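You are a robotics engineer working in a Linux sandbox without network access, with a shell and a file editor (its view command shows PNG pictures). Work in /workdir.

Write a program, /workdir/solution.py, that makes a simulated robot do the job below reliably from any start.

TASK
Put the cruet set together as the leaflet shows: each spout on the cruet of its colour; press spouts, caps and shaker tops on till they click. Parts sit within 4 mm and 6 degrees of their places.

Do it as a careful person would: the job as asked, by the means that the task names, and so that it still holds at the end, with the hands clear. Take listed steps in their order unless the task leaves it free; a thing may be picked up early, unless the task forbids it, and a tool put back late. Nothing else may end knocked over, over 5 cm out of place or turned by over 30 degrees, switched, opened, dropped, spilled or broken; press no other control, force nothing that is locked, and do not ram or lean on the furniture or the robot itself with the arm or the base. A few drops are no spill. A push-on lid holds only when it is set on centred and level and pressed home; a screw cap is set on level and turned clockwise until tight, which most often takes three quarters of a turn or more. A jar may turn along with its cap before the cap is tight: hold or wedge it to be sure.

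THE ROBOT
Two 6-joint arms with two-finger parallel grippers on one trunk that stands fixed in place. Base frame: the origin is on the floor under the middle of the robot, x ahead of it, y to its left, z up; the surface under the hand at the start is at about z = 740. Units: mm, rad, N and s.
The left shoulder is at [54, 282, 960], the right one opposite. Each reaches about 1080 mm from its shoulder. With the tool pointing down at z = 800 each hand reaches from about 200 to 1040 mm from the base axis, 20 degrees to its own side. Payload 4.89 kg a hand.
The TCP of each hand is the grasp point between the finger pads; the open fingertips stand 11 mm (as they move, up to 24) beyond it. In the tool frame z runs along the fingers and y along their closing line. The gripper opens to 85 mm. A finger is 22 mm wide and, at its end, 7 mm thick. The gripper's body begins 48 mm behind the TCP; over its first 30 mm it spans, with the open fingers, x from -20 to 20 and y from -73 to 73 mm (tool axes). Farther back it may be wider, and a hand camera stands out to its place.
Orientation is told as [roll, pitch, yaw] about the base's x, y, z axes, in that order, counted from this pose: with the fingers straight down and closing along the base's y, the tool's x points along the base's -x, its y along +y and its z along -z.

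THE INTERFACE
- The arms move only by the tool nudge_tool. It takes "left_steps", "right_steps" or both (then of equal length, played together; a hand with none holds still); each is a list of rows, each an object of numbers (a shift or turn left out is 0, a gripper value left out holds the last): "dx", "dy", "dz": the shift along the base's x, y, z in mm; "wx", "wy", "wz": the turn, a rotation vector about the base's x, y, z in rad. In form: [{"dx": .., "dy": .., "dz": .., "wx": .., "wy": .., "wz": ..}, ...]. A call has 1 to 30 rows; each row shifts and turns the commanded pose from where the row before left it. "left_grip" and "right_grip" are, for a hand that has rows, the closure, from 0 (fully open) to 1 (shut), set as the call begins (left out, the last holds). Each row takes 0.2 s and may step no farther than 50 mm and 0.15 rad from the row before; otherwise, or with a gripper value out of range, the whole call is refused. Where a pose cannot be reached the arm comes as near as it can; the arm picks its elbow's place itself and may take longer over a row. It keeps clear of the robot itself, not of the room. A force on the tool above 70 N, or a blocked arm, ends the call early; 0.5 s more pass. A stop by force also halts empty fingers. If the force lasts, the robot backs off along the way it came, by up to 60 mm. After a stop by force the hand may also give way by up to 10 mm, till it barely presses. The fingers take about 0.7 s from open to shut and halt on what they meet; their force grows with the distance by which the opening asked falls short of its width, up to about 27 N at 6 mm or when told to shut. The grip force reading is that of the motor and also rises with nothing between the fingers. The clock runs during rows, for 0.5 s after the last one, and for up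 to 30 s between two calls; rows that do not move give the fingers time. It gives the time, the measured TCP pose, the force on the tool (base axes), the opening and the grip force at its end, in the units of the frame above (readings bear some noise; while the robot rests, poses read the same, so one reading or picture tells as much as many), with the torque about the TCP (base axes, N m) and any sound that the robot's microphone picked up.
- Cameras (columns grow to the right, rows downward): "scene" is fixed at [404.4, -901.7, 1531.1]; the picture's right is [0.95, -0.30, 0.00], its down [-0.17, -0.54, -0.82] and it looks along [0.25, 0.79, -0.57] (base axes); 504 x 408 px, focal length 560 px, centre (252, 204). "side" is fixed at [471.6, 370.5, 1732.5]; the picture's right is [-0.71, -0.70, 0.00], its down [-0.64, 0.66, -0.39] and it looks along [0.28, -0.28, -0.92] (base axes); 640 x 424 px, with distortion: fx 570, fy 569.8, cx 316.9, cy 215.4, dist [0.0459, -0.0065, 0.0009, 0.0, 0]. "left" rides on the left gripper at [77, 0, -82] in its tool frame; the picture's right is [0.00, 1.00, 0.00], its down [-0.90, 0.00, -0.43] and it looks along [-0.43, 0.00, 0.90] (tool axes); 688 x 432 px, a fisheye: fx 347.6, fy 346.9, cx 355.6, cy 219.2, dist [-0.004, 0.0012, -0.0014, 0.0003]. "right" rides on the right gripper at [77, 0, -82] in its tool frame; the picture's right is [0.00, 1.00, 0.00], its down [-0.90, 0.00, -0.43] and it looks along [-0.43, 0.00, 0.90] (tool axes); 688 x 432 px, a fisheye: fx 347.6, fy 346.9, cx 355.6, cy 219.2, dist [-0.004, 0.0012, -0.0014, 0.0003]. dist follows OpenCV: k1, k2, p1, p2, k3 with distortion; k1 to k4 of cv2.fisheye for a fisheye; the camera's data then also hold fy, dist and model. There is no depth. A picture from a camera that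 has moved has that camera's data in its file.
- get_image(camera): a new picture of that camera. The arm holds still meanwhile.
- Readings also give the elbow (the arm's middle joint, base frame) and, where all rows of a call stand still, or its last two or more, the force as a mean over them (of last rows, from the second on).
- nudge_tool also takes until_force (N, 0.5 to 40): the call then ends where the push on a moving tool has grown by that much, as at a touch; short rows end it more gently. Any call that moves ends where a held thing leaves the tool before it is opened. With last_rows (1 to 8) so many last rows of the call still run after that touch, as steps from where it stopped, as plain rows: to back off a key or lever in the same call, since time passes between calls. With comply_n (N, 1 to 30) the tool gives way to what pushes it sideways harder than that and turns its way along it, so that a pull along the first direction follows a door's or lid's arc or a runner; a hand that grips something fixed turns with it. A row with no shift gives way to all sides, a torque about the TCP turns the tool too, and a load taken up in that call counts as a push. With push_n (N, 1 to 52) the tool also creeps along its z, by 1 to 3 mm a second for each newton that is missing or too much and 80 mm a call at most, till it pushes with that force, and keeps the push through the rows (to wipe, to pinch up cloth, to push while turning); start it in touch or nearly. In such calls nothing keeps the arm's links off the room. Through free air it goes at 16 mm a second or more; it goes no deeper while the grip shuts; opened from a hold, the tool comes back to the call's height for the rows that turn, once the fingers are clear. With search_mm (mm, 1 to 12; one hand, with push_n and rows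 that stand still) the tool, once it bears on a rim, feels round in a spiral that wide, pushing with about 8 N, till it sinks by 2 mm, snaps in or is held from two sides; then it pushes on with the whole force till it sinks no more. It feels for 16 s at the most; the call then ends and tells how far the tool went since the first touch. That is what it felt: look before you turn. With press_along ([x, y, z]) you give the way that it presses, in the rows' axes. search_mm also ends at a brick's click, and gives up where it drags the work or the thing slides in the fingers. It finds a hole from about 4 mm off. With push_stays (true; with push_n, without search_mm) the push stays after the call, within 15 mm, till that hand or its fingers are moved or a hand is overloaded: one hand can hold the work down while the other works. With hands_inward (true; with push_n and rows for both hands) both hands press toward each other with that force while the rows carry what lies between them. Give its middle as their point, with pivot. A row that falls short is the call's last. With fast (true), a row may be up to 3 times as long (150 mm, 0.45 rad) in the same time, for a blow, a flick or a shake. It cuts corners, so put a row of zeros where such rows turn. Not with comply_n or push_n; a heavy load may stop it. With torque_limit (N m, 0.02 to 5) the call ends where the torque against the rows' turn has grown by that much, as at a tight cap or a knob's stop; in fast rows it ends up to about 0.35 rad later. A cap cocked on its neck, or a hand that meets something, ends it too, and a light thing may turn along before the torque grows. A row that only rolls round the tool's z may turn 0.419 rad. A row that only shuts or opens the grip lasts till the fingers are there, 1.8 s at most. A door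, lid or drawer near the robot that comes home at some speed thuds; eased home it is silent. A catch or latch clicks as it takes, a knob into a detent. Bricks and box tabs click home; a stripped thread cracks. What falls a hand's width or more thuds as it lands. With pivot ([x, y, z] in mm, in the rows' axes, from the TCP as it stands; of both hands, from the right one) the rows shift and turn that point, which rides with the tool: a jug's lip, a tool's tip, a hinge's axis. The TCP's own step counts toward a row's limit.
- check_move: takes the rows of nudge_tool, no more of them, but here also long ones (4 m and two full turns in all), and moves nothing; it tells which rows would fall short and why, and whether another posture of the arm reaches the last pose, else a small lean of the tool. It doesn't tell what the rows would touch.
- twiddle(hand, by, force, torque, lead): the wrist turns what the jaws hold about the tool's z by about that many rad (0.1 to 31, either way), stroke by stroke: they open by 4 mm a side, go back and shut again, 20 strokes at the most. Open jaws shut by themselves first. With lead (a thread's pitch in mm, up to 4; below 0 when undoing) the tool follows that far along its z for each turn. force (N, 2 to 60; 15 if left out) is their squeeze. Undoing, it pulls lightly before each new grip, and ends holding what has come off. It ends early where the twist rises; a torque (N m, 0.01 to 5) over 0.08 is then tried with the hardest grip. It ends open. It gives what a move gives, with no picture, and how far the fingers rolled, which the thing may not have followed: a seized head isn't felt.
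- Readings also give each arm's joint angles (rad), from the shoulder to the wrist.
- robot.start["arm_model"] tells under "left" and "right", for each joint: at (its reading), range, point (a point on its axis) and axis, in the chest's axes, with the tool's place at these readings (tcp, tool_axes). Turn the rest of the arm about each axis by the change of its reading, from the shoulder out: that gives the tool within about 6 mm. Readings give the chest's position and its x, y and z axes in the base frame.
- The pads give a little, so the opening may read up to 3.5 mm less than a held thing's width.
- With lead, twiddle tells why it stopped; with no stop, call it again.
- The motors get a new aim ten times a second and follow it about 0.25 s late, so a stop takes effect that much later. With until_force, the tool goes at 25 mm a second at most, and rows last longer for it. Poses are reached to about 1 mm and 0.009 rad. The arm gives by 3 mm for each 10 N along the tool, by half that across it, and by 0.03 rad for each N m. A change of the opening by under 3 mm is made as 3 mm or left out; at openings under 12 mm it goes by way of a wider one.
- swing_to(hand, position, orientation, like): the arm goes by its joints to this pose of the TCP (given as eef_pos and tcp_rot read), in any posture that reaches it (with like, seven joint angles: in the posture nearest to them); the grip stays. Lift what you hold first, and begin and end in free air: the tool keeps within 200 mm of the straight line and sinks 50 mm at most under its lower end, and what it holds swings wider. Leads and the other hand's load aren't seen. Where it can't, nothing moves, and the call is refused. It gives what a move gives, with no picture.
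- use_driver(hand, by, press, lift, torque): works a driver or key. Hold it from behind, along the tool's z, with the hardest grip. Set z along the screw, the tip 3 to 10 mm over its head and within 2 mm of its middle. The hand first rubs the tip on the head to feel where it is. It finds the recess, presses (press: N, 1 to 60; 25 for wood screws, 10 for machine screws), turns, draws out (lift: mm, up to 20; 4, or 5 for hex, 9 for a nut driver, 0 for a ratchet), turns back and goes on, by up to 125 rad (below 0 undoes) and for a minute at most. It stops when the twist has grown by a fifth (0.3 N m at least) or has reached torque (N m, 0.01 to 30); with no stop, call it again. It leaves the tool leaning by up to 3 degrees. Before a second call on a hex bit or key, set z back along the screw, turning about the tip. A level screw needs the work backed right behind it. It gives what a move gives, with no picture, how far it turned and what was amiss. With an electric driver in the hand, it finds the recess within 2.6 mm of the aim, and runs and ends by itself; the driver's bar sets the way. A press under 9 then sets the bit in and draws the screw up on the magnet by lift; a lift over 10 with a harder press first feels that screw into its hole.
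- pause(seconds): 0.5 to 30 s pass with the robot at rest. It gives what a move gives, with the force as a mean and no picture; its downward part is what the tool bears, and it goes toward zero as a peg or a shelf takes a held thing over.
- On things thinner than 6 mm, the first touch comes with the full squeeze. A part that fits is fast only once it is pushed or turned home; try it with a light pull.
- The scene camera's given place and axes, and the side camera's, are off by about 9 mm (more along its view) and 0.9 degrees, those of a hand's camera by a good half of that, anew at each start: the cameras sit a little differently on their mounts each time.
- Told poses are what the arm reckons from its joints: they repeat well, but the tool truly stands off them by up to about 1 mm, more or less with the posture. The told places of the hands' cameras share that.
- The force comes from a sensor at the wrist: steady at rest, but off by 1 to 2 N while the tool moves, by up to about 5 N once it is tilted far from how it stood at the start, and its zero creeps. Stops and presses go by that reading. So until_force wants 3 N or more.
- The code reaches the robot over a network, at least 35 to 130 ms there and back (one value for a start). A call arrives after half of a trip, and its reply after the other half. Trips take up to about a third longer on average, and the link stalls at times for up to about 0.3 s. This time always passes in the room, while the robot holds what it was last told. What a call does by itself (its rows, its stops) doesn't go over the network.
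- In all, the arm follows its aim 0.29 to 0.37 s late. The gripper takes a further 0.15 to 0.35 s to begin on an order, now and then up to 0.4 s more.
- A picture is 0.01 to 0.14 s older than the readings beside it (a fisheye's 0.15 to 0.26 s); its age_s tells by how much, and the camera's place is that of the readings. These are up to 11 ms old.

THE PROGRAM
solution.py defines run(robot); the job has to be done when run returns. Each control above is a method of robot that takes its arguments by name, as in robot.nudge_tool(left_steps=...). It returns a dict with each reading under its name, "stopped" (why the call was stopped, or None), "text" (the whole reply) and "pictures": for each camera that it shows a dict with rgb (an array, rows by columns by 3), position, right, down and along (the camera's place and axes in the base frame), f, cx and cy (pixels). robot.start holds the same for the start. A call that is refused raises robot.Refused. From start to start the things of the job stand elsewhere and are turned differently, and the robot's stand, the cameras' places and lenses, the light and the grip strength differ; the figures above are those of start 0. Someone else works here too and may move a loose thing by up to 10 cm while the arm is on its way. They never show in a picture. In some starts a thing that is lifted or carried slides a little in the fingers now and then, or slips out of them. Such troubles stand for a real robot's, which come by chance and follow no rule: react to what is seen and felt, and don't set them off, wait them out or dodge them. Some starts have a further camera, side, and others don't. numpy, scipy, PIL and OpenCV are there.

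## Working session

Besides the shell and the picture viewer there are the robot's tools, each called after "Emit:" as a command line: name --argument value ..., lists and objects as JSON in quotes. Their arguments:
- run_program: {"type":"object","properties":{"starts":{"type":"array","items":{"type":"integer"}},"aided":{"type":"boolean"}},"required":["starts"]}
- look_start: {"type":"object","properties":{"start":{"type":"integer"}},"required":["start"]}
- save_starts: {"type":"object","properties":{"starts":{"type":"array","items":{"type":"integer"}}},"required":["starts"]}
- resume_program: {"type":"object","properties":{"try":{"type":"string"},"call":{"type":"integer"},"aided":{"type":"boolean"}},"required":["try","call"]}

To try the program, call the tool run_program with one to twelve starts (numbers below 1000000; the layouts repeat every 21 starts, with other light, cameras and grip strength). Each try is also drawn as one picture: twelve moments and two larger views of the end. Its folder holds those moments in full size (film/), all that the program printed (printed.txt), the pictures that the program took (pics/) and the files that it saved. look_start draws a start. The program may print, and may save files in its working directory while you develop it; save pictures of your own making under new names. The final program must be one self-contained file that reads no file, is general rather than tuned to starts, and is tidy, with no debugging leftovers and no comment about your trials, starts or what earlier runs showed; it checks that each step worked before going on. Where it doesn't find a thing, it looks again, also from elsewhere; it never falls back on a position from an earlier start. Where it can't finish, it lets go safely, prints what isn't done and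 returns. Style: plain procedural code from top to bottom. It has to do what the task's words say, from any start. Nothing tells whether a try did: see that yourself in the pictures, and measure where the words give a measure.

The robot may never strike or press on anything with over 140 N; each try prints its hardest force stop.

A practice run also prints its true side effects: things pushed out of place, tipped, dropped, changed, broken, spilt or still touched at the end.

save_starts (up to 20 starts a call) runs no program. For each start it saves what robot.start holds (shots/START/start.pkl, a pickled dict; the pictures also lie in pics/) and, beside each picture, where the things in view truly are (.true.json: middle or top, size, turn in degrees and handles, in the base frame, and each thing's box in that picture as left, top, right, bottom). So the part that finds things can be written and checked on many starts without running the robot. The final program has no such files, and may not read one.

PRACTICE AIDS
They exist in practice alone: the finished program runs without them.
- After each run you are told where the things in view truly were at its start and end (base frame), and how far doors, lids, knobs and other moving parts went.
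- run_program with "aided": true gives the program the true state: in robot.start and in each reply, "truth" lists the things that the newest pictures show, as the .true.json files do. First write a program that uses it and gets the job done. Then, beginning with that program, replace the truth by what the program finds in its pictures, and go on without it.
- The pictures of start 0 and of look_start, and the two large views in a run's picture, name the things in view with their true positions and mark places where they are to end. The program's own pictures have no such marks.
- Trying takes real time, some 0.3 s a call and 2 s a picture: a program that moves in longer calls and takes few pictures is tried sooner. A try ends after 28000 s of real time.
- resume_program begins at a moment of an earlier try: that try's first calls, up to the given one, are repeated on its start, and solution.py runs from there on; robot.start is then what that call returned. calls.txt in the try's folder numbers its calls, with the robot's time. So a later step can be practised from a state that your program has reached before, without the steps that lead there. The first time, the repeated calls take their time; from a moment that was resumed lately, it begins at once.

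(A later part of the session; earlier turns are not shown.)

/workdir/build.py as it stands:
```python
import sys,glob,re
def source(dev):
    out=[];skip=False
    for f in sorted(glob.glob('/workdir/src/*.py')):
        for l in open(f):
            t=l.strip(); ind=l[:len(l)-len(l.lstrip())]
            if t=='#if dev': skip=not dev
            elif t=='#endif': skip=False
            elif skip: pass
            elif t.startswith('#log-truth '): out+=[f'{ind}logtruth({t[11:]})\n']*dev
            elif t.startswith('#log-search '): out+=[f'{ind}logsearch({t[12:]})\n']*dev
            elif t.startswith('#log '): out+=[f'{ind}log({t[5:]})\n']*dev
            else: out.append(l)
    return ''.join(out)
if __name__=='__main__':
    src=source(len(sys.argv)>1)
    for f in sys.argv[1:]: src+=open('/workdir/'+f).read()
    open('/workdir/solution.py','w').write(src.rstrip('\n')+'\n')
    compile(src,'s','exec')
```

```bash
cd /workdir && sed -n 960,1300p solution.py
```

```text
def loose_part(step):
    """A loose part for this step, a stray one first. If one of its kind is missing, looks round for that."""
    kind, home = kind_of(step), 'teal' if step['shape'] in TRAYS['teal'] else 'grey'
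    places = [state.pop('last seen')] * 2 if 'last seen' in state else []
    places += [state['trays'][home]['place']] if state['trays'] else []
    places += [on_table(-40, left) for left in (0, 200, -200, 400, -400)]
    for place in places:
        if missing(kind):
            views = survey(place, TRAYS[home], -0.5 * (state['searches'] % 4))
            state['searches'] += 1
            if missing(kind) and kind in state['shades']:
                find_fallen(views, kind, place)
    return min((part for part in state['loose'] if kind_of(part) == kind), default=None, key=lambda part: (
        upright(part), bool(tray_under(part['place'])), apart(part['place'], state['shoulder'])))


# ---------------------------------------------------------------- taking hold

def hand_points(width):
    """Points on the fingers, the gripper's body, the camera and the wrist, in the tool frame."""
    boxes = [(box, 5) for box in hand_boxes(width)[::3]] + [(box, 9) for box in hand_boxes(width)]
    boxes += [((-20, 20, -45, 45, -78, -48), 14), ((-40, 40, -45, 45, -160, -78), 20),
              ((55, 105, -24, 24, -120, -70), 12), ((-45, 45, -45, 45, -290, -160), 30)]
    grids = [np.meshgrid(*[np.linspace(a, b, int((b - a) / step) + 2) for a, b in np.reshape(box, (3, 2))])
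             for box, step in boxes]
    return np.vstack([np.reshape(grid, (3, -1)).T for grid in grids])


def room_for(points, place, axes, others):
    """How far these points of the hand stay from other things, and those behind the fingers from the table."""
    world = place + points @ axes.T
    extent = np.linalg.norm((world - place)[:, :2], axis=1).max() + 30
    gaps = [distance_to(other, world).min() for other in others
            if other['shape'] != 'tray' and apart(other['place'], place) < radius_of(other['shape']) + extent]
    above = world[world[:, 2] > state['stand']['place'][2] + 7]
    gaps += [distance_to(other, above).min() + 1 for other in others if other['shape'] == 'tray']
    return min(gaps + [world[points[:, 2] < -20, 2].min() - TRAY_FLOOR - 8])


def grasp_place(part, axes, along=0.0):
    """Where the TCP has to be to hold an upright part with the tool at these axes."""
    height, width = GRIPS[part['shape']][:2]
    tips = part['place'] + part['axes'] @ [along, 0, height + 11 * abs(axes[:, 0] @ part['axes'][:, 2])]
    return tips - fingertip(width) * axes[:, 2]


def seat_for(step, support, yaw=0.0):
    return thing(step['shape'], support['place'] + support['axes'] @ step['foot'],
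                 support['axes'] @ spin(step.get('yaw', 0.0) + yaw))


def support_of(step):
    return state['stand'] if step['on'] == 'stand' else next(part for part in seated() if part['name'] == step['on'])


def plan_grasp(part, step):
    """Chooses a hold that suits both the part's place and its seat. None if the arm does not reach them."""
    shape, support = part['shape'], support_of(step)
    yaws = np.arange(0, 2 * np.pi - 0.01, np.pi if shape in DIVIDERS else np.pi / 12)
    turns = np.arange(0, 2 * np.pi - 0.01, PERIOD[shape] or np.pi / 12)
    now = posture(state['place'], state['axes'])[1]

    def poses(item, pitch, along, rise):
        result = {}
        for k, yaw in enumerate(yaws):
            axes = item['axes'] @ tool_axes(yaw, pitch)
            place = grasp_place(item, axes, along)
            if reachable(place, axes) and reachable(place + rise * UP, axes, 808):
                result[k] = place, axes, posture(place, axes)[1]
        return result

    plans = []
    for pitch in (0, 0.15, 0.3, 0.45) + ((-0.15, -0.3) if len(yaws) > 2 else ()):
        for along in (0, 54, -54) if shape == 'long' else [0]:
            takes = poses(part, pitch, along, 50)
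            puts = {}
            for turned in turns:
                if PERIOD[shape] or not puts:
                    puts[turned] = poses(seat_for(step, support, turned), pitch, along, 60)
                for k, take in takes.items():
                    put = puts[turned].get(k) if PERIOD[shape] else puts[0].get((k + round(turned * 12 / np.pi)) % 24)
                    if put:
                        cost = (4 * abs(pitch) - 1.5 * min(pitch, 0) + abs(along) / 20 + 0.25 * abs(take[2] - now)
                                + 0.4 * abs(put[2] - take[2]) + 0.1 * abs(put[2]))
                        plans.append((cost, dict(yaw=yaws[k], pitch=pitch, along=along, turn=turned), take, put))
    hands = hand_points(GRIPS[shape][2]), hand_points(GRIPS[shape][1] + 8)
    neighbours = known(part), known(support if shape in LIDS else part)
    rooms, best = {}, (np.inf, None)
    for cost, plan, take, put in sorted(plans, key=lambda plan: plan[0]):
        if cost > best[0]:
            break
        for pose, points, others in zip((take, put), hands, neighbours):
            if id(pose) not in rooms:
                rooms[id(pose)] = room_for(points, *pose[:2], others)
            cost += max(0, 5 - rooms[id(pose)]) ** 2 / 6
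        if cost < best[0]:
            best = cost, dict(plan, cost=cost)
    return best[1]


def forget(part):
    state['loose'] = [other for other in state['loose'] if other is not part]
    state['last seen'] = part['place']


def pick_up(part, plan):
    """Goes over the part, measures it there and takes it. Tells whether it is held."""
    shape = part['shape']
    height, width, wide, _ = GRIPS[shape]
    down, up = height_of(shape) - height, part['axes'][:, 2]
    axes = part['axes'] @ tool_axes(plan['yaw'], plan['pitch'])
    hover = grasp_place(part, axes, plan['along']) + (down + 22) * up
    if shape in DIVIDERS:
        hover += 50 * axes[:, 1] * np.sign(axes[:, 1] @ (state['shoulder'] - hover))
    forget(part)
    if not travel(hover, axes, clear_height(), still=3, **grip(wide)):
        return False
    view, yaws = look(), (-0.06, -0.03, 0, 0.03, 0.06) if PERIOD[shape] else [0]
    near, moved = (measure(view, part, radius, known(), yaws) for radius in (5, 15))
    found = moved if moved['score'] > near['score'] + 0.08 else near
    if found['score'] < 0.12:
        return False
    axes = found['axes'] @ tool_axes(plan['yaw'], plan['pitch'])
    place = grasp_place(found, axes, plan['along'])
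    move((place + (down + 8) * up, axes), step=25, still=2)
    if move((place + (down + 3) * up, axes), (place, axes), step=8, still=1, until_force=8):
        set_opening(0)
        if abs(opening() - width) < 4:
            offset = axes.T @ (found['place'] - measured_pose()[0]) * [1, 0, 1]
            state['held'] = dict(found, place=offset, axes=axes.T @ found['axes'], turn=plan['turn'])
            shift(14 * up, step=7)
            return bool(state['held'])
        set_opening(wide)
    shift(50 * up)
    return False


def in_hand(view):
    """A list of what the fingers hold, in the base frame."""
    held = state['held']
    return [dict(held, place=view['tcp'] + view['tool'] @ held['place'], axes=view['tool'] @ held['axes'],
                 pivot=view['tcp'] + 14 * view['tool'][:, 2])] if held else []


def note_held(view, found):
    if found['score'] > 0.17:
        tool = view['tool']
        state['held'].update(place=tool.T @ (found['place'] - view['tcp']), axes=tool.T @ found['axes'])


def measure_divider(view, play):
    """Measures how far the held divider has slid lengthwise, which its ends show, and how it lies across."""
    expected = in_hand(view)[0]
    points, ways = outline(view, expected)
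    ends = np.abs(ways[:, 1]) > 0.9
    slides = np.arange(-play, play + 0.1, 0.25)
    shifts = slides[:, None] * expected['axes'][:, 0]
    scores = edge_score(view, expected, points[ends], ways[ends], shifts) if ends.any() else 0
    guess = dict(expected, place=expected['place'] + shifts[np.argmax(scores - 0.03 * (slides / play) ** 2)])
    found = fit([view], guess, [0.4, 0.5, 0.7, 0, 0, 0.006], frame=expected['axes'])
    note_held(view, found)


def slid_pose(view, expected, tilts, sideways):
    """The best fit of the held part as it may have slid up or down, twisted, tilted and slid sideways in the pads."""
    tool = view['tool']
    frame = np.c_[np.cross(tool[:, 1], UP), tool[:, 1], UP]
    slides = np.array([[x, 0, z] for x in sideways for z in np.arange(-12, 8.1, 1.0)])
    twists = np.arange(-0.24, 0.25, 0.04) if PERIOD[expected['shape']] else [0]
    best = (-np.inf, expected)
    for tilt in tilts:
        rotation = turn(tilt * tool[:, 1])
        for twist in twists:
            guess = dict(expected, place=expected['pivot'] + rotation @ (expected['place'] - expected['pivot']),
                         axes=rotation @ expected['axes'] @ spin(twist))
            points, ways = outline(view, guess, step=2.5)
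            if len(points) >= 12:
                scores = edge_score(view, guess, points, ways, slides @ frame.T, 1.3)
                scores -= 0.006 * np.abs(slides).sum(1) + 0.1 * abs(twist) + 0.3 * abs(tilt)
                if scores.max() > best[0]:
                    best = scores.max(), dict(guess, place=guess['place'] + frame @ slides[scores.argmax()])
    return fit([view], best[1], [0.4, 0.3, 1, 0, 0.004, 0.02 * (len(twists) > 1)], frame=frame)


def measure_held(view, in_doubt):
    """Measures how a bottle or lid sits between the pads. A large slide has to show clearly to be believed."""
    expected = in_hand(view)[0]
    foot = min(SOLIDS[expected['shape']], key=lambda solid: abs(2 * solid[2] - view['opening']))[0]
    tips = (view['tcp'] + fingertip(view['opening']) * view['tool'][:, 2] - expected['place'])[2]
    if foot > 10 and tips < foot:
        expected['place'] = expected['place'] - (foot + 4 - tips) * UP
        note_held(view, dict(expected, score=1))
    found = slid_pose(view, expected, [0], [0])
    if in_doubt or found['score'] < 0.2:
        free = slid_pose(view, expected, np.arange(-0.24, 0.25, 0.06), np.arange(-6, 6.1, 0.75))
        if free['score'] > max(0.25, 1.15 * found['score'] + 0.04):
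            found = free
    note_held(view, found)


def tool_for(seat):
    """The tool's pose that brings the held part to this pose."""
    axes = seat['axes'] @ state['held']['axes'].T
    return seat['place'] - axes @ state['held']['place'], axes


def let_go():
    """Opens the fingers a little and lifts them clear."""
    shape = state['held']['shape']
    state['held'] = None
    set_opening(max(GRIPS[shape][1], opening()) + 8)
    move((state['place'] + 12 * UP, state['axes']), (drawn_in(state['place'] + 48 * UP, state['axes']), state['axes']),
         step=20, still=3)


# ---------------------------------------------------------------- standing fallen parts up

def room_at(part, others):
    """How much more room a part has round it than it needs to stand level and to be taken again."""
    rims = rims_of(part)
    gaps = [np.abs(beside(tray, rims)).min() - 8 for name, tray in state['trays'].items() if name == 'teal']
    gaps += [beside(tray, rims).min() - 8 for name, tray in state['trays'].items() if name == 'grey']
    gaps += [distance_to(other, rims).min() - 22 for other in others if other['shape'] not in HOLLOWS]
    return min(gaps + [beside(state['stand'], rims).min() - 30])


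def set_down(pitch):
    """Puts the held part on a free spot of the table or of the teal tray, with the tool at this pitch."""
    held, others = state['held'], known() + [state['easel']]
    options = []
    for yaw in np.arange(0, 2 * np.pi, np.pi / 6):
        axes = tool_axes(yaw, pitch)
        low = (rims_of(held) @ axes.T)[:, 2].min()
        for site in [on_floor(on_table(x, y)) for x in range(-120, 121, 30) for y in range(-390, 391, 30)]:
            place = at_height(site - axes @ middle_of(held), site[2] - low)
            if reachable(place, axes, 760) and reachable(at_height(place, 950), axes):
                cost = (abs(apart(place, state['shoulder']) - 600) / 200 + 0.3 * abs(posture(place, axes)[1])
                        + (held['shape'] in LIDS and not tray_under(site)))
                options.append((cost, place, axes))
    points, best = hand_points(opening() + 10), (-np.inf, state['place'], state['axes'])
    for _, place, axes in sorted(options, key=lambda option: option[0]):
        part = dict(held, place=place + axes @ held['place'], axes=axes @ held['axes'])
        room = room_at(part, others)
        if room > best[0]:
            room = min(room, room_for(points, place, axes, others) - 3)
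        if room > best[0] and abs(part['axes'][2, 2]) < 0.5:
            room = min(room, 3.5 - plan_rescue(part)['cost'])
        if room > best[0]:
            best = room, place, axes
        if room > 0:
            break
    _, place, axes = best
    travel(place + 25 * UP, axes, clear_height() + 40)
    if state['held']:
        move((place - 12 * UP, axes), step=5, until_force=6)
    if state['held']:
        let_go()
        axes, middle = axes @ held['axes'], place + axes @ middle_of(held)
        part = dict(held, axes=spin(yaw_of(axes)) if axes[2, 2] > 0.85 else axes)
        state['loose'].append(rested(dict(part, place=middle - part['axes'][:, 2] * height_of(part['shape']) / 2)))


def plan_rescue(part):
    """Chooses a hold on a fallen part, and the pitch at which it will stand, or else lie in a better place."""
    shape = part['shape']
    _, top, _, half, _ = SOLIDS[shape][0]
    width = top if shape in DIVIDERS else 2 * half
    holds = [(tool_axes(0, 0, side * np.pi / 2) @ spin(flip) @ turn([0, pitch, 0]), 0.0, 0.0)
             for side in (1, -1) for flip in (0, np.pi) for pitch in (0, 0.3, -0.3)] if shape in DIVIDERS else []
    for angle in np.arange(-3.15, 3.1, 0.15) if not holds else []:
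        pitch = np.clip(angle, -0.6, 1.1)
        stands = abs(angle - pitch) < (0.45 if shape in LIDS else 0.15)
        pitch = pitch if stands else angle - np.sign(angle) * np.pi / 2
        if -0.61 < pitch < 1.11:
            holds += [(tool_axes(twist, angle), pitch, 0.5 * pitch ** 2 + (2 * abs(angle - pitch) if stands else 4))
                      for twist in np.arange(0, 2 * np.pi - 0.01, PERIOD[shape] or np.pi / 12)]
    middle = part['place'] + (17 if shape in DIVIDERS else 0.6 * top) * part['axes'][:, 2]
    floor = on_floor(middle)[2]
    others, best = known(part) + [state['easel']], dict(cost=np.inf)
    for hold, pitch, cost in holds:
        axes = part['axes'] @ hold
        tips = middle + (6 if shape in LIDS else 10) * axes[:, 2]
        too_low = max(0, floor + 0.5 + np.abs(axes[2, :2]) @ [11.5, width / 2 + 8] - tips[2])
        place = tips - (fingertip(width) + too_low / max(0.3, -axes[2, 2])) * axes[:, 2]
        cost += 4 * (1 + axes[2, 2]) + 30 * axes[2, 1] ** 2
        if axes[2, 2] < -0.35 and cost < best['cost'] and reachable(place, axes) and reachable(place + 50 * UP, axes):
            for wide in (width + 20, width + 10):
                room = room_for(hand_points(wide), place, axes, others)
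                total = cost + max(0, 3 - room) ** 2 / 4 + 5 / (wide - width)
                if total < best['cost']:
                    best = dict(place=place, axes=axes, pitch=pitch, width=width, wide=wide, cost=total)
    return best


def change_to_faces():
    """The right hand holds the divider by its end while the left one changes its hold from the edges to the faces."""
    held, first, second = state['held'], tool_axes(0, 0, np.pi / 4), tool_axes(np.pi / 2, -np.pi / 4)
    inward, top = second[:, 2], -second[:, 0]
    flat = max((first @ turn([0, -np.pi / 2, 0]) @ spin(yaw) for yaw in (0, np.pi)),
               key=lambda axes: -top @ axes @ held['axes'][2])
    travel(*tool_for(thing(held['shape'], HANDOVER - 17 * flat[:, 2], flat)), HANDOVER[2], still=1)
    if not state['held']:
        return
    state['held'] = None
    end = HANDOVER - (SOLIDS[held['shape']][0][2] - 22 + fingertip(6)) * inward
    axes = tool_axes(*np.sign(state['axes'][1, 0]) * np.array([-np.pi / 2, -np.pi / 4]))
    take_hand('right')
    move((end - 55 * inward, first), **grip(45))
    move((end, first), step=12, until_force=10)
    set_opening(0)
    if opening() > 3:
        take_hand('left')
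        set_opening(55)
        move((HANDOVER + 85 * top, axes))
        take_hand('right')
        send([np.r_[0, 0, 0, Rotation.from_matrix(second @ first.T).as_rotvec() / 12]] * 12)
        take_hand('left')
        move((HANDOVER + (4 + fingertip(6)) * top, axes), step=12, until_force=10, **grip(35))
        set_opening(0)
        held = dict(held, place=np.array([0, 0, 21 + fingertip(6)]), axes=POINTING_DOWN)
        take_hand('right')
    set_opening(30)
    shift(-60 * inward)
    move((PARKING, tool_axes(0)))
    take_hand('left')
    state['held'] = held if opening() > 3 else None


def stand_up(part):
    """Takes a fallen part and sets it down on a free spot: upright, or turned as far as one hold allows."""
    plan = plan_rescue(part)
    forget(part)
    if plan['cost'] > 12:
        return
    place, axes = plan['place'], plan['axes']
    if travel(at_height(place, rims_of(part)[:, 2].max() + 45), axes, clear_height() + 40, **grip(plan['wide'])):
        move((place, axes), step=8, until_force=7)
        set_opening(0)
        if abs(opening() - plan['width']) < 5:
```

```bash
cd /workdir && sed -n 1300,1600p solution.py; awk 'length>120' solution.py | wc -l; python3 -m pyflakes solution.py 2>&1 | head
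```

```text
        if abs(opening() - plan['width']) < 5:
            offset = axes.T @ (part['place'] - measured_pose()[0])
            offset[1] -= (axes.T @ (middle_of(part) - measured_pose()[0]))[1]
            state['held'] = dict(part, place=offset, axes=axes.T @ part['axes'])
        else:
            set_opening(plan['wide'])
    shift(30 * UP, step=10)
    if state['held'] and part['shape'] in DIVIDERS:
        change_to_faces()
    if state['held']:
        set_down(plan['pitch'])


# ---------------------------------------------------------------- putting parts in

def press(force, lowest):
    """Presses down harder and harder, till a click, this force or this height, then eases off."""
    idle = reading('wrist_force')[2]
    for _ in range(15):
        push = reading('wrist_force')[2] - idle
        if state['clicked'] or push > force or reading('eef_pos')[2] < lowest:
            break
        shift(-np.clip(0.5 * (force - push), 3, 8 if push < 4 else 3) * UP, step=4)
    if state['place'][2] < reading('eef_pos')[2] - 2:
        move((at_height(state['place'], reading('eef_pos')[2] - 0.5), state['axes']))


def hover_by(seat):
    """Takes the held part over its seat, a lid a little aside so that it does not hide its neck."""
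    shape = seat['shape']
    place, axes = tool_for(seat)
    place = place + (GRIPS[shape][3] + play_of(seat)) * UP
    if shape in LIDS:
        place = at_height(place - (SOLIDS[shape][0][2] + 12) * heading(yaw_of(axes)), max(place[2], clear_height() - 4))
    travel(drawn_in(place, axes), axes, clear_height() if apart(state['place'], place) > 100 else place[2], still=3)


def show_end(seat):
    """Holds a divider over the stand so that the camera sees its end against the stand's floor."""
    held, half = state['held'], SOLIDS[seat['shape']][0][2]
    end = held['place'] + held['axes'] @ [half * np.sign(held['axes'][0, 0]), 0, 17]
    for tilt in (0, -0.15, 0.15, -0.3, 0.3, -0.45):
        axes = tool_for(seat)[1] @ turn([0, tilt, 0])
        ray = axes @ (end - CAMERA_PLACE)
        behind = seat['place'] + (half - 30) * heading(yaw_of(axes))
        place = behind + ray * (65 + 2 * half * abs(tilt)) / ray[2] - axes @ end
        if reachable(place, axes, 808):
            break
    travel(drawn_in(place, axes), axes, clear_height() if apart(state['place'], place) > 120 else place[2], still=3)


def aim_at_seat(step, in_doubt):
    """Hovers by the seat with the part, and measures the part and what is to carry it. Gives the seat, or None."""
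    shape, turned = step['shape'], state['held']['turn']
    for last in (False, False, True):
        if shape in DIVIDERS:
            show_end(seat_for(step, state['stand'], turned))
            if state['held']:
                measure_divider(look(), 8 if in_doubt else 4)
        if state['held']:
            hover_by(seat_for(step, support_of(step), turned))
        if not state['held']:
            break
        view = look()
        if shape not in DIVIDERS:
            measure_held(view, in_doubt)
        if shape in LIDS:
            support = support_of(step)
            found = measure(view, support, 3, known(support) + in_hand(view))
            if found['score'] > 0.15:
                return seat_for(step, found, turned)
        seen = follow_stand(view)
        if not state['held']:
            break
        if seen and shape not in LIDS and (last or apart(view['tcp'], reading('eef_pos')) < 2):
            return seat_for(step, state['stand'], turned)
    return None


def level_on_rim(step):
    """Presses the held divider on the stand's wall that runs the same way. This sets it level between the pads."""
    wall = (np.sign(step['foot'][0]) * 87, 0, 46)
    if step['shape'] == 'long':
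        wall = (0, 59 * np.sign(state['stand']['axes'][:, 1] @ (state['shoulder'] - state['stand']['place'])), 46)
    rim = seat_for(dict(step, foot=wall), state['stand'], state['held']['turn'])
    place, axes = tool_for(rim)
    travel(place + 30 * UP, axes, place[2] + 35)
    if not move((place - 14 * UP, axes), step=4, until_force=9) and state['held']:
        state['held']['place'] = state['held']['place'] - (reading('eef_pos')[2] - place[2]) * UP @ axes


def put_in(step):
    """Lowers the held part lightly into its seat. Gives the seat with how far short of it the part is, or None."""
    shape, depth = step['shape'], GRIPS[step['shape']][3]
    spacing = 0.7 if shape in DIVIDERS else 1.2
    for tries, aside in enumerate(((0, 0), (0, 0), (1, 0), (-1, 0), (0, 1), (0, -1))):
        seat = aim_at_seat(step, tries > 0)
        if seat is None:
            return None
        place, axes = tool_for(seat)
        place = place + spacing * seat['axes'] @ [*aside, 0]
        state['clicked'] = False
        move((at_height(place, state['place'][2]), axes), (place + (depth + 9) * UP, axes),
             (place + (depth + 5) * UP, axes), step=15, still=2)
        move((place + (depth + 2) * UP, axes), (place - 5 * UP, axes), step=3.5, until_force=4)
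        short = reading('eef_pos')[2] - place[2]
        if state['held'] and (shape in LIDS or 1.5 < short < 10):
            press(11 if shape == 'cap' and short < 4 else 7, place[2] - 3)
        if not state['held']:
            return None
        short = reading('eef_pos')[2] - place[2]
        if state['clicked'] or short < 5.5:
            return dict(seat, short=short)
        move((at_height(state['place'], place[2] + depth + 10), axes), step=12)
        if shape in DIVIDERS and state['held']:
            level_on_rim(step)
        if not state['held']:
            return None
    return None


def check_seated(seat):
    """Looks at the part in its seat, if need be from a second side. Gives it as it was found there, or None."""
    for yaw in (None, 1.2):
        view = look() if yaw is None else look_at(middle_of(seat), 170, yaw)
        found = measure(view, seat, 2, [] if seat['shape'] in DIVIDERS else known())
        if found['score'] > 0.15:
            return found
    return None


def press_home(part):
    """Presses on a part's top with shut fingers, a lid till it clicks. Gives how far short of its seat it stays."""
    lid = part['shape'] in LIDS
    top = part['place'] + (height_of(part['shape']) + 1.3 * lid) * UP
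    axes = tool_axes(yaw_of(state['axes'] @ POINTING_DOWN))
    if not reachable(top + 50 * UP, axes):
        axes = state['axes']
    edge = 9 * np.clip(axes[2, 0] / 0.14, -1, 1) * axes[:, 0]
    place = top + edge - fingertip(0) * axes[:, 2] + 2 * abs(axes[2, 0]) * UP
    move((at_height(place, state['place'][2]), axes), still=2, **grip(12 * (part['shape'] == 'bottle')))
    move((place + 14 * UP, axes), step=15)
    move((place + 3 * UP, axes), step=5, until_force=6)
    press(34 if lid else 12, place[2] - 8)
    short = reading('eef_pos')[2] - place[2]
    move((drawn_in(place + 28 * UP, axes), axes))
    return short


# ---------------------------------------------------------------- the grey tray

def slide_tray(distance):
    """Pinches the grey tray by its near rim and slides it toward the robot, or back."""
    tray = state['trays']['grey']
    back = tray['axes'][:, 1] * np.sign(tray['axes'][:, 1] @ (tray['place'] - state['shoulder']))
    rim = tray['place'] - 148 * back + 7 * UP
    axes = min((tool_axes(np.arctan2(back[1], back[0]) + side * np.pi / 2) for side in (1, -1)),
               key=lambda axes: abs(posture(rim, axes)[1]))
    place = rim + fingertip(4) * UP
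    travel(place + 22 * UP, axes, clear_height(), **grip(22))
    pinched = move((place, axes), step=8, until_force=5)
    if pinched:
        set_opening(0)
        pinched = 2 < opening() < 7
        if pinched:
            start = state['place']
            shift(-distance * back, step=10, still=1)
            by = at_height(state['place'] - start, 0)
            for item in [part for part in state['loose'] if tray_under(part['place']) is tray] + [tray]:
                item['place'] = item['place'] + by
            state['slid'] -= by @ back
        set_opening(20)
    shift(40 * UP)


def put_tray_back():
    for yaw in (0, 0.9, -0.9):
        if abs(state['slid']) > 15:
            follow_tray('grey', [look_at(state['trays']['grey']['place'], 330, yaw)])
            slide_tray(-state['slid'])


def bring_within_reach():
    """Slides the grey tray nearer, as far as that gives a better hold of the dividers and keeps clear of the stand."""
    tray, stand = state['trays']['grey'], state['stand']
    back = tray['axes'][:, 1] * np.sign(tray['axes'][:, 1] @ (tray['place'] - state['shoulder']))
    dividers = [part for part in state['loose'] if part['shape'] in DIVIDERS and tray_under(part['place']) is tray]
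    corners = stand['place'] + ring(8, 93, 65, 0, 8)[0] @ stand['axes'].T
    costs = {}
    for distance in range(0, 140, 10):
        if distance and distance_to(dict(tray, place=tray['place'] - distance * back), corners).min() < 6:
            break
        plans = [plan_grasp(dict(part, place=part['place'] - distance * back), still_wanted(part['shape'])[0])
                 for part in dividers]
        costs[distance] = sum(plan['cost'] if plan else 20 for plan in plans) + distance / 30 + 3 * bool(distance)
    distance = min(costs, key=costs.get)
    if distance:
        slide_tray(distance + 4)


# ---------------------------------------------------------------- the job

def do_step(step):
    """Fetches a part and seats it, beginning anew if it is lost or sits badly. Tells whether it is in its seat."""
    for tries in range(9):
        part = loose_part(step)
        if part and not upright(part):
            stand_up(part)
            continue
        plan = part and plan_grasp(part, step)
        if not plan:
            return False
        seat = pick_up(part, plan) and put_in(step)
        if not seat:
            if state['held'] and tries and step['shape'] in ('top', 'cap'):
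                state['held'] = upside_down(state['held'])
            if state['held']:
                set_down(plan['pitch'])
            continue
        let_go()
        state['last seen'] = on_floor(seat['place'])
        found, short = check_seated(seat), seat['short']
        home = state['clicked'] if step['shape'] in LIDS else short < 1.5
        for _ in range(2):
            if found and not home:
                short = press_home(found)
                home = state['clicked'] if step['shape'] in LIDS else -5 < short < 2.5
        if home or (found and -5 < short < 2.5):
            stand, found = state['stand'], found or seat
            state['seated'].append(thing(step['shape'], (found['place'] - stand['place']) @ stand['axes'],
                                         stand['axes'].T @ found['axes'], name=step['name'], home=home))
            del state['last seen']
            return True
        if found and short > 0:
            state['loose'].append(dict(found, place=found['place'] + short * UP, colour=step.get('colour'),
                                       shade=part['shade']))
    return False


def report():
    """Looks the set over from two sides and prints what is not done."""
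    views = [look_at(state['stand']['place'] + 80 * UP, 230, yaw) for yaw in (1.0, 0)]
    parts = {part['name']: part for part in seated()}
    unseen = [name for name, part in parts.items() if part['shape'] in LIDS
              and best_of(measure(view, part, 3, known(part)) for view in views)['score'] < 0.13]
    faults = {'Not done': [step['name'] for step in STEPS if step['name'] not in parts],
              'In place, but no click was heard': [name for name, part in parts.items() if not part['home']],
              'Not seen in its place at the end': unseen}
    for fault, names in faults.items():
        if names:
            print(f"{fault}: {', '.join(names)}.")
    if not any(faults.values()):
        print('The cruet set is put together.')


def assemble():
    """Finds the parts and seats them one after the other, as far as that succeeds."""
    if state['trays']:
        for name, shapes in TRAYS.items():
            survey(state['trays'][name]['place'], shapes)
        bring_within_reach()
    for step in STEPS:
        if not do_step(step):
            return
        if step['shape'] == 'long':
            put_tray_back()


def run(robot):
    state.update(robot=robot, reply=robot.start, mount=np.zeros(6), held=None, clicked=False, stand=None, trays={},
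                 loose=[], seated=[], shades={}, searches=0, slid=0.0)
    take_hand('right')
    move((PARKING, tool_axes(0)))
    take_hand('left')
    if not find_stand(robot):
        print('Nothing is done: the stand was not found.')
        return
    find_trays()
    lay_out_table()
    try:
        assemble()
    except robot.Refused as reason:
        print(f'The robot refused a move: {reason}')
        take_hand('left')
        if state['held']:
            set_down(0.0)
    put_tray_back()
    report()
    move((drawn_in(state['place'] + 120 * UP, state['axes']), state['axes']))
0
python3.13: No module named pyflakes
```

```bash
cd /workdir && python3 build.py hooks.py && cat summ.py | head -60
```

```text
import sys,re,glob
# one line per start: only the unusual things
for D in sorted(glob.glob('/workdir/runs/%s_*/'%sys.argv[1])):
    L=open(D+'log.txt').read().split('\n'); steps=[];cur=None
    for l in L:
        if l.startswith('====='): cur=[l[6:],[]]; steps.append(cur)
        elif cur: cur[1].append(l)
    out=[]
    for name,ls in steps:
        picks=[l for l in ls if l.startswith('PICK')]; touch=[l.split('[')[0].split()[-1] for l in ls if l.startswith('TOUCH')]
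        notes=[]
        if len(picks)!=1: notes.append('picks '+','.join(re.search(r'score (\S+)',l)[1] for l in picks))
        if len(touch)!=1: notes.append('touch '+','.join(touch))
        notes+=['LOST' for l in ls if l.startswith('LOST')]+['noclick' for l in ls if l.startswith('PRESSED False') and 'divider' not in name and 'bottle' not in name]
        notes+=['restand' for l in ls if l.startswith('stand again')][:1]+['resurvey' for l in ls if l.startswith('LOOSE')][:1]+['thud' for l in ls if 'thud' in l]
        notes+=['FORCE' for l in ls if 'stopped' in l and 'TOUCH' not in l and 'left the tool' not in l]+['reach' for l in ls if 'out of reach' in l][:1]
        notes+=['low '+l.split()[0]+re.search(r'score (\S+)',l)[1] for l in ls if l.startswith(('RESULT','SUPPORT')) and float(re.search(r'score (\S+)',l)[1])<0.17]
        notes+=[l for l in ls if l.startswith('NOTE')]
        if notes and name!='end': out.append(name+': '+' '.join(notes))
    print(D.split('_')[-1][5:-1],'|',len(steps),'|','; '.join(out),'|',open(D+'printed.txt').read().strip()[:150])
```

Emit:
run_program --starts '[70,73,78,79,80,81,82,84]' --aided false

```text
start 70: the program ran to its end; ended at 726 s after 433 calls; force stops 0; side effects: none; picture: runs/026_start70/film.png
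truly, at the start (base frame, mm): marble cruet stand middle [805.0, 136.0, 763.0], turned -151.0 degrees; short divider middle [1010.0, 379.0, 761.0], turned -125.0 degrees; short divider middle [1055.0, 348.0, 761.0], turned -125.0 degrees; long divider middle [1100.0, 316.0, 761.0], turned -125.0 degrees; brown soy cruet middle [700.0, -39.0, 788.0], turned -133.0 degrees; blue vinegar cruet middle [645.0, -97.0, 788.0], turned -133.0 degrees; yellow patis cruet middle [590.0, -156.0, 788.0], turned -133.0 degrees; red ketchup cruet middle [642.0, 16.0, 788.0], turned -133.0 degrees; square salt shaker middle [587.0, -42.0, 788.0], turned -133.0 degrees; square pepper shaker middle [532.0, -101.0, 788.0], turned -133.0 degrees; brown cruet spout middle [491.0, 8.0, 760.0], turned -133.0 degrees; white spout cap middle [964.0, 502.0, 752.0], turned -125.0 degrees; blue cruet spout middle [570.0, 93.0, 760.0], turned -133.0 degrees; white spout cap middle [936.0, 462.0, 752.0], turned -125.0 degrees; yellow cruet spout middle [472.0, -80.0, 760.0], turned 58.0 degrees; white spout cap middle [907.0, 421.0, 752.0], turned -125.0 degrees
truly, at the end (base frame, mm): marble cruet stand middle [805.0, 136.0, 763.0], turned -151.0 degrees; short divider middle [780.0, 122.0, 769.0], turned 118.0 degrees; short divider middle [829.0, 149.0, 769.0], turned -61.0 degrees; long divider middle [804.0, 135.0, 769.0], turned 28.0 degrees; brown soy cruet middle [742.0, 133.0, 796.0], turned -60.0 degrees; blue vinegar cruet middle [841.0, 187.0, 796.0], turned -151.0 degrees; yellow patis cruet middle [770.0, 84.0, 796.0], turned -152.0 degrees; red ketchup cruet middle [868.0, 138.0, 796.0], turned -151.0 degrees; square salt shaker middle [818.0, 111.0, 796.0], turned -153.0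 degrees; square pepper shaker middle [792.0, 160.0, 796.0], turned -152.0 degrees; brown cruet spout middle [742.0, 133.0, 844.0], turned -103.0 degrees; white spout cap middle [868.0, 138.0, 858.0], turned -143.0 degrees; blue cruet spout middle [841.0, 187.0, 844.0], turned -100.0 degrees; white spout cap middle [770.0, 84.0, 858.0], turned -158.0 degrees; yellow cruet spout middle [770.0, 84.0, 844.0], turned 88.0 degrees; white spout cap middle [841.0, 187.0, 858.0], turned -142.0 degrees
The cruet set is put together.

start 73: the program ran to its end; ended at 610 s after 396 calls; force stops 0; side effects: none; picture: runs/026_start73/film.png
truly, at the start (base frame, mm): marble cruet stand middle [733.0, 73.0, 763.0], turned -152.0 degrees; short divider middle [991.0, 239.0, 761.0], turned -136.0 degrees; short divider middle [1029.0, 199.0, 761.0], turned -136.0 degrees; long divider middle [1068.0, 160.0, 761.0], turned -136.0 degrees; brown soy cruet middle [663.0, -151.0, 788.0], turned -136.0 degrees; blue vinegar cruet middle [606.0, -207.0, 788.0], turned -136.0 degrees; yellow patis cruet middle [549.0, -263.0, 788.0], turned -136.0 degrees; red ketchup cruet middle [607.0, -94.0, 788.0], turned -136.0 degrees; square salt shaker middle [572.0, -152.0, 788.0], turned 144.0 degrees; square pepper shaker middle [493.0, -206.0, 788.0], turned -136.0 degrees; brown cruet spout middle [456.0, -95.0, 760.0], turned -136.0 degrees; white spout cap middle [970.0, 369.0, 752.0], turned -136.0 degrees; blue cruet spout middle [539.0, -14.0, 760.0], turned -136.0 degrees; white spout cap middle [934.0, 334.0, 752.0], turned -136.0 degrees; yellow cruet spout middle [395.0, -130.0, 760.0], turned -134.0 degrees; white spout cap middle [898.0, 299.0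, 752.0], turned -136.0 degrees
truly, at the end (base frame, mm): marble cruet stand middle [733.0, 73.0, 763.0], turned -152.0 degrees; short divider middle [708.0, 60.0, 769.0], turned 118.0 degrees; short divider middle [758.0, 87.0, 769.0], turned 118.0 degrees; long divider middle [733.0, 73.0, 769.0], turned -152.0 degrees; brown soy cruet middle [670.0, 71.0, 796.0], turned -152.0 degrees; blue vinegar cruet middle [770.0, 124.0, 796.0], turned -152.0 degrees; yellow patis cruet middle [697.0, 22.0, 796.0], turned -152.0 degrees; red ketchup cruet middle [796.0, 75.0, 796.0], turned -152.0 degrees; square salt shaker middle [747.0, 48.0, 796.0], turned 118.0 degrees; square pepper shaker middle [720.0, 97.0, 796.0], turned -155.0 degrees; brown cruet spout middle [670.0, 71.0, 844.0], turned -107.0 degrees; white spout cap middle [796.0, 75.0, 858.0], turned -154.0 degrees; blue cruet spout middle [770.0, 124.0, 844.0], turned -107.0 degrees; white spout cap middle [770.0, 124.0, 858.0], turned -152.0 degrees; yellow cruet spout middle [697.0, 22.0, 844.0], turned -105.0 degrees; white spout cap middle [697.0, 22.0, 858.0], turned -149.0 degrees
The cruet set is put together.

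start 78: the program ran to its end; ended at 622 s after 384 calls; force stops 0; side effects: none; picture: runs/026_start78/film.png
truly, at the start (base frame, mm): marble cruet stand middle [787.0, -67.0, 763.0], turned 146.0 degrees; short divider middle [959.0, 182.0, 761.0], turned -157.0 degrees; short divider middle [981.0, 131.0, 761.0], turned -157.0 degrees; long divider middle [1003.0, 81.0, 761.0], turned -157.0 degrees; brown soy cruet middle [689.0, -219.0, 788.0], turned -134.0 degrees; blue vinegar cruet middle [633.0, -277.0, 788.0], turned -134.0 degrees; yellow patis cruet middle [594.0, -342.0, 788.0], turned -134.0 degrees; red ketchup cruet middle [631.0, -164.0, 788.0], turned -134.0 degrees; square salt shaker middle [576.0, -221.0, 788.0], turned -134.0 degrees; square pepper shaker middle [518.0, -261.0, 788.0], turned 132.0 degrees; brown cruet spout middle [480.0, -169.0, 760.0], turned -134.0 degrees; white spout cap middle [985.0, 311.0, 752.0], turned -157.0 degrees; blue cruet spout middle [561.0, -86.0, 760.0], turned -134.0 degrees; white spout cap middle [939.0, 291.0, 752.0], turned -157.0 degrees; yellow cruet spout middle [440.0, -211.0, 760.0], turned -134.0 degrees; white spout cap middle [893.0, 271.0, 752.0], turned -157.0 degrees
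truly, at the end (base frame, mm): marble cruet stand middle [787.0, -67.0, 763.0], turned 146.0 degrees; short divider middle [810.0, -82.0, 769.0], turned -124.0 degrees; short divider middle [764.0, -51.0, 769.0], turned -124.0 degrees; long divider middle [787.0, -67.0, 769.0], turned 145.0 degrees; brown soy cruet middle [817.0, -122.0, 796.0], turned -125.0 degrees; blue vinegar cruet middle [725.0, -59.0, 796.0], turned -124.0 degrees; yellow patis cruet middle [849.0, -76.0, 796.0], turned -128.0 degrees; red ketchup cruet middle [757.0, -13.0, 796.0], turned -124.0 degrees; square salt shaker middle [803.0, -43.0, 796.0], turned -125.0 degrees; square pepper shaker middle [771.0, -90.0, 796.0], turned 146.0 degrees; brown cruet spout middle [817.0, -122.0, 844.0], turned -139.0 degrees; white spout cap middle [757.0, -13.0, 858.0], turned -175.0 degrees; blue cruet spout middle [725.0, -59.0, 844.0], turned -124.0 degrees; white spout cap middle [849.0, -76.0, 858.0], turned -178.0 degrees; yellow cruet spout middle [849.0, -76.0, 844.0], turned -112.0 degrees; white spout cap middle [725.0, -59.0, 858.0], turned -174.0 degrees
The cruet set is put together.

start 79: the program ran to its end; ended at 585 s after 369 calls; force stops 0; side effects: none; picture: runs/026_start79/film.png
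truly, at the start (base frame, mm): marble cruet stand middle [756.0, 72.0, 763.0], turned 132.0 degrees; short divider middle [966.0, 332.0, 761.0], turned -124.0 degrees; short divider middle [1012.0, 301.0, 761.0], turned -124.0 degrees; long divider middle [1058.0, 271.0, 761.0], turned -124.0 degrees; brown soy cruet middle [686.0, -85.0, 788.0], turned -135.0 degrees; blue vinegar cruet middle [629.0, -142.0, 788.0], turned -135.0 degrees; yellow patis cruet middle [573.0, -198.0, 788.0], turned -135.0 degrees; red ketchup cruet middle [629.0, -28.0, 788.0], turned -135.0 degrees; square salt shaker middle [573.0, -85.0, 788.0], turned -135.0 degrees; square pepper shaker middle [515.0, -132.0, 788.0], turned 40.0 degrees; brown cruet spout middle [460.0, -28.0, 760.0], turned 151.0 degrees; white spout cap middle [918.0, 454.0, 752.0], turned -124.0 degrees; blue cruet spout middle [560.0, 51.0, 760.0], turned -135.0 degrees; white spout cap middle [890.0, 413.0, 752.0], turned -124.0 degrees; yellow cruet spout middle [448.0, -108.0, 760.0], turned -75.0 degrees; white spout cap middle [862.0, 371.0, 752.0], turned -124.0 degrees
truly, at the end (base frame, mm): marble cruet stand middle [756.0, 72.0, 763.0], turned 132.0 degrees; short divider middle [774.0, 51.0, 769.0], turned -138.0 degrees; short divider middle [737.0, 93.0, 769.0], turned -139.0 degrees; long divider middle [756.0, 72.0, 769.0], turned 132.0 degrees; brown soy cruet middle [772.0, 11.0, 796.0], turned -139.0 degrees; blue vinegar cruet middle [697.0, 95.0, 796.0], turned -136.0 degrees; yellow patis cruet middle [815.0, 48.0, 796.0], turned -138.0 degrees; red ketchup cruet middle [740.0, 132.0, 796.0], turned -138.0 degrees; square salt shaker middle [777.0, 90.0, 796.0], turned -138.0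 degrees; square pepper shaker middle [736.0, 54.0, 796.0], turned 41.0 degrees; brown cruet spout middle [772.0, 11.0, 844.0], turned 163.0 degrees; white spout cap middle [740.0, 132.0, 858.0], turned -142.0 degrees; blue cruet spout middle [697.0, 95.0, 844.0], turned -137.0 degrees; white spout cap middle [815.0, 48.0, 858.0], turned -142.0 degrees; yellow cruet spout middle [815.0, 48.0, 844.0], turned -48.0 degrees; white spout cap middle [697.0, 95.0, 858.0], turned -141.0 degrees
The cruet set is put together.

start 80: the program ran to its end; ended at 614 s after 393 calls; force stops 0; side effects: none; picture: runs/026_start80/film.png
truly, at the start (base frame, mm): marble cruet stand middle [832.0, 31.0, 763.0], turned -58.0 degrees; short divider middle [1009.0, 228.0, 761.0], turned -135.0 degrees; short divider middle [1048.0, 190.0, 761.0], turned -135.0 degrees; long divider middle [1087.0, 151.0, 761.0], turned -135.0 degrees; brown soy cruet middle [739.0, -127.0, 788.0], turned -128.0 degrees; blue vinegar cruet middle [689.0, -190.0, 788.0], turned -128.0 degrees; yellow patis cruet middle [640.0, -253.0, 788.0], turned -128.0 degrees; red ketchup cruet middle [676.0, -78.0, 788.0], turned -128.0 degrees; square salt shaker middle [626.0, -141.0, 788.0], turned -128.0 degrees; square pepper shaker middle [577.0, -204.0, 788.0], turned -128.0 degrees; brown cruet spout middle [512.0, -84.0, 760.0], turned 107.0 degrees; white spout cap middle [985.0, 358.0, 752.0], turned -135.0 degrees; blue cruet spout middle [597.0, -8.0, 760.0], turned -128.0 degrees; white spout cap middle [950.0, 322.0, 752.0], turned -135.0 degrees; yellow cruet spout middle [515.0, -171.0, 760.0], turned -35.0 degrees; white spout cap middle [914.0, 287.0, 752.0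], turned -135.0 degrees
truly, at the end (base frame, mm): marble cruet stand middle [832.0, 31.0, 763.0], turned -58.0 degrees; short divider middle [847.0, 8.0, 769.0], turned -148.0 degrees; short divider middle [817.0, 55.0, 769.0], turned -148.0 degrees; long divider middle [832.0, 31.0, 769.0], turned 122.0 degrees; brown soy cruet middle [838.0, -31.0, 796.0], turned -150.0 degrees; blue vinegar cruet middle [778.0, 63.0, 796.0], turned -147.0 degrees; yellow patis cruet middle [885.0, -1.0, 796.0], turned -58.0 degrees; red ketchup cruet middle [826.0, 94.0, 796.0], turned -58.0 degrees; square salt shaker middle [856.0, 45.0, 796.0], turned -148.0 degrees; square pepper shaker middle [808.0, 16.0, 796.0], turned -151.0 degrees; brown cruet spout middle [838.0, -31.0, 844.0], turned 124.0 degrees; white spout cap middle [826.0, 94.0, 858.0], turned -148.0 degrees; blue cruet spout middle [778.0, 63.0, 844.0], turned -140.0 degrees; white spout cap middle [885.0, -1.0, 858.0], turned -138.0 degrees; yellow cruet spout middle [885.0, -1.0, 844.0], turned -3.0 degrees; white spout cap middle [778.0, 63.0, 858.0], turned -146.0 degrees
The cruet set is put together.

start 81: the program ran to its end; ended at 322 s after 145 calls; force stops 0; side effects: none; picture: runs/026_start81/film.png
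truly, at the start (base frame, mm): marble cruet stand middle [761.0, 98.0, 763.0], turned -59.0 degrees; short divider middle [972.0, 266.0, 761.0], turned -136.0 degrees; short divider middle [1010.0, 227.0, 761.0], turned -136.0 degrees; long divider middle [1049.0, 187.0, 761.0], turned -136.0 degrees; brown soy cruet middle [727.0, -129.0, 788.0], turned -136.0 degrees; blue vinegar cruet middle [670.0, -185.0, 788.0], turned -136.0 degrees; yellow patis cruet middle [613.0, -240.0, 788.0], turned -136.0 degrees; red ketchup cruet middle [671.0, -71.0, 788.0], turned -136.0 degrees; square salt shaker middle [614.0, -127.0, 788.0], turned -136.0 degrees; square pepper shaker middle [557.0, -183.0, 788.0], turned -136.0 degrees; brown cruet spout middle [520.0, -72.0, 760.0], turned -136.0 degrees; white spout cap middle [950.0, 396.0, 752.0], turned -136.0 degrees; blue cruet spout middle [603.0, 9.0, 760.0], turned -136.0 degrees; white spout cap middle [914.0, 361.0, 752.0], turned -136.0 degrees; yellow cruet spout middle [485.0, -141.0, 760.0], turned 168.0 degrees; white spout cap middle [879.0, 326.0, 752.0], turned -136.0 degrees
truly, at the end (base frame, mm): marble cruet stand middle [761.0, 98.0, 763.0], turned -59.0 degrees; short divider middle [775.0, 73.0, 769.0], turned -149.0 degrees; short divider middle [1010.0, 184.0, 752.0], turned -139.0 degrees; long divider middle [1044.0, 183.0, 761.0], turned -137.0 degrees; brown soy cruet middle [727.0, -129.0, 788.0], turned -136.0 degrees; blue vinegar cruet middle [670.0, -185.0, 788.0], turned -136.0 degrees; yellow patis cruet middle [613.0, -240.0, 788.0], turned -136.0 degrees; red ketchup cruet middle [671.0, -71.0, 788.0], turned -136.0 degrees; square salt shaker middle [614.0, -127.0, 788.0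], turned -136.0 degrees; square pepper shaker middle [557.0, -183.0, 788.0], turned -136.0 degrees; brown cruet spout middle [520.0, -72.0, 760.0], turned -136.0 degrees; white spout cap middle [950.0, 393.0, 752.0], turned -137.0 degrees; blue cruet spout middle [603.0, 9.0, 760.0], turned -136.0 degrees; white spout cap middle [913.0, 359.0, 752.0], turned -137.0 degrees; yellow cruet spout middle [485.0, -141.0, 760.0], turned 168.0 degrees; white spout cap middle [877.0, 325.0, 752.0], turned -137.0 degrees
Not done: short divider 2, long divider, black bottle, white bottle, black shaker top, white shaker top, brown bottle, blue bottle, yellow bottle, red bottle, brown spout, blue spout, yellow spout, red spout, brown spout cap, blue spout cap, yellow spout cap, red spout cap.

start 82: the program ran to its end; ended at 599 s after 377 calls; force stops 0; side effects: none; picture: runs/026_start82/film.png
truly, at the start (base frame, mm): marble cruet stand middle [785.0, 122.0, 763.0], turned 114.0 degrees; short divider middle [1009.0, 289.0, 761.0], turned -146.0 degrees; short divider middle [1040.0, 244.0, 761.0], turned -146.0 degrees; long divider middle [1071.0, 199.0, 761.0], turned -146.0 degrees; brown soy cruet middle [706.0, -106.0, 788.0], turned -135.0 degrees; blue vinegar cruet middle [649.0, -162.0, 788.0], turned -135.0 degrees; yellow patis cruet middle [593.0, -219.0, 788.0], turned -135.0 degrees; red ketchup cruet middle [649.0, -49.0, 788.0], turned -135.0 degrees; square salt shaker middle [593.0, -106.0, 788.0], turned -135.0 degrees; square pepper shaker middle [518.0, -148.0, 788.0], turned -89.0 degrees; brown cruet spout middle [498.0, -52.0, 760.0], turned -135.0 degrees; white spout cap middle [1010.0, 421.0, 752.0], turned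 -146.0 degrees; blue cruet spout middle [580.0, 30.0, 760.0], turned -135.0 degrees; white spout cap middle [969.0, 392.0, 752.0], turned -146.0 degrees; yellow cruet spout middle [457.0, -93.0, 760.0], turned -135.0 degrees; white spout cap middle [927.0, 364.0, 752.0], turned -146.0 degrees
truly, at the end (base frame, mm): marble cruet stand middle [785.0, 122.0, 763.0], turned 114.0 degrees; short divider middle [796.0, 96.0, 769.0], turned -157.0 degrees; short divider middle [774.0, 148.0, 769.0], turned -156.0 degrees; long divider middle [785.0, 122.0, 769.0], turned -67.0 degrees; brown soy cruet middle [782.0, 59.0, 796.0], turned -157.0 degrees; blue vinegar cruet middle [737.0, 162.0, 796.0], turned -156.0 degrees; yellow patis cruet middle [833.0, 82.0, 796.0], turned -66.0 degrees; red ketchup cruet middle [788.0, 184.0, 796.0], turned -157.0 degrees; square salt shaker middle [811.0, 132.0, 796.0], turned -156.0 degrees; square pepper shaker middle [760.0, 111.0, 796.0], turned -68.0 degrees; brown cruet spout middle [782.0, 59.0, 844.0], turned -113.0 degrees; white spout cap middle [788.0, 184.0, 858.0], turned -153.0 degrees; blue cruet spout middle [737.0, 162.0, 844.0], turned -112.0 degrees; white spout cap middle [833.0, 82.0, 858.0], turned -168.0 degrees; yellow cruet spout middle [833.0, 82.0, 844.0], turned -112.0 degrees; white spout cap middle [737.0, 162.0, 858.0], turned -167.0 degrees
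The cruet set is put together.

start 84: the program ran to its end; ended at 598 s after 378 calls; force stops 0; side effects: none; picture: runs/026_start84/film.png
truly, at the start (base frame, mm): marble cruet stand middle [794.0, 97.0, 763.0], turned 143.0 degrees; short divider middle [974.0, 265.0, 761.0], turned -129.0 degrees; short divider middle [1017.0, 231.0, 761.0], turned -129.0 degrees; long divider middle [1060.0, 197.0, 761.0], turned -129.0 degrees; brown soy cruet middle [726.0, -127.0, 788.0], turned -136.0 degrees; blue vinegar cruet middle [669.0, -183.0, 788.0], turned -136.0 degrees; yellow patis cruet middle [605.0, -245.0, 788.0], turned 180.0 degrees; red ketchup cruet middle [670.0, -70.0, 788.0], turned -136.0 degrees; square salt shaker middle [613.0, -125.0, 788.0], turned -136.0 degrees; square pepper shaker middle [556.0, -181.0, 788.0], turned -136.0 degrees; brown cruet spout middle [474.0, -72.0, 760.0], turned -27.0 degrees; white spout cap middle [936.0, 391.0, 752.0], turned -129.0 degrees; blue cruet spout middle [602.0, 10.0, 760.0], turned -136.0 degrees; white spout cap middle [905.0, 352.0, 752.0], turned -129.0 degrees; yellow cruet spout middle [491.0, -139.0, 760.0], turned 55.0 degrees; white spout cap middle [874.0, 313.0, 752.0], turned -129.0 degrees
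truly, at the end (base frame, mm): marble cruet stand middle [794.0, 97.0, 763.0], turned 143.0 degrees; short divider middle [817.0, 80.0, 769.0], turned -127.0 degrees; short divider middle [773.0, 114.0, 769.0], turned -127.0 degrees; long divider middle [795.0, 97.0, 769.0], turned -37.0 degrees; brown soy cruet middle [822.0, 40.0, 796.0], turned -128.0 degrees; blue vinegar cruet middle [733.0, 108.0, 796.0], turned -128.0 degrees; yellow patis cruet middle [856.0, 85.0, 796.0], turned -127.0 degrees; red ketchup cruet middle [768.0, 153.0, 796.0], turned -128.0 degrees; square salt shaker middle [811.0, 119.0, 796.0], turned -128.0 degrees; square pepper shaker middle [778.0, 74.0, 796.0], turned -127.0 degrees; brown cruet spout middle [822.0, 40.0, 844.0], turned -5.0 degrees; white spout cap middle [768.0, 153.0, 858.0], turned -149.0 degrees; blue cruet spout middle [733.0, 108.0, 844.0], turned -128.0 degrees; white spout cap middle [856.0, 85.0, 858.0], turned -149.0 degrees; yellow cruet spout middle [856.0, 85.0, 844.0], turned 48.0 degrees; white spout cap middle [733.0, 108.0, 858.0], turned -150.0 degrees
The cruet set is put together.
```

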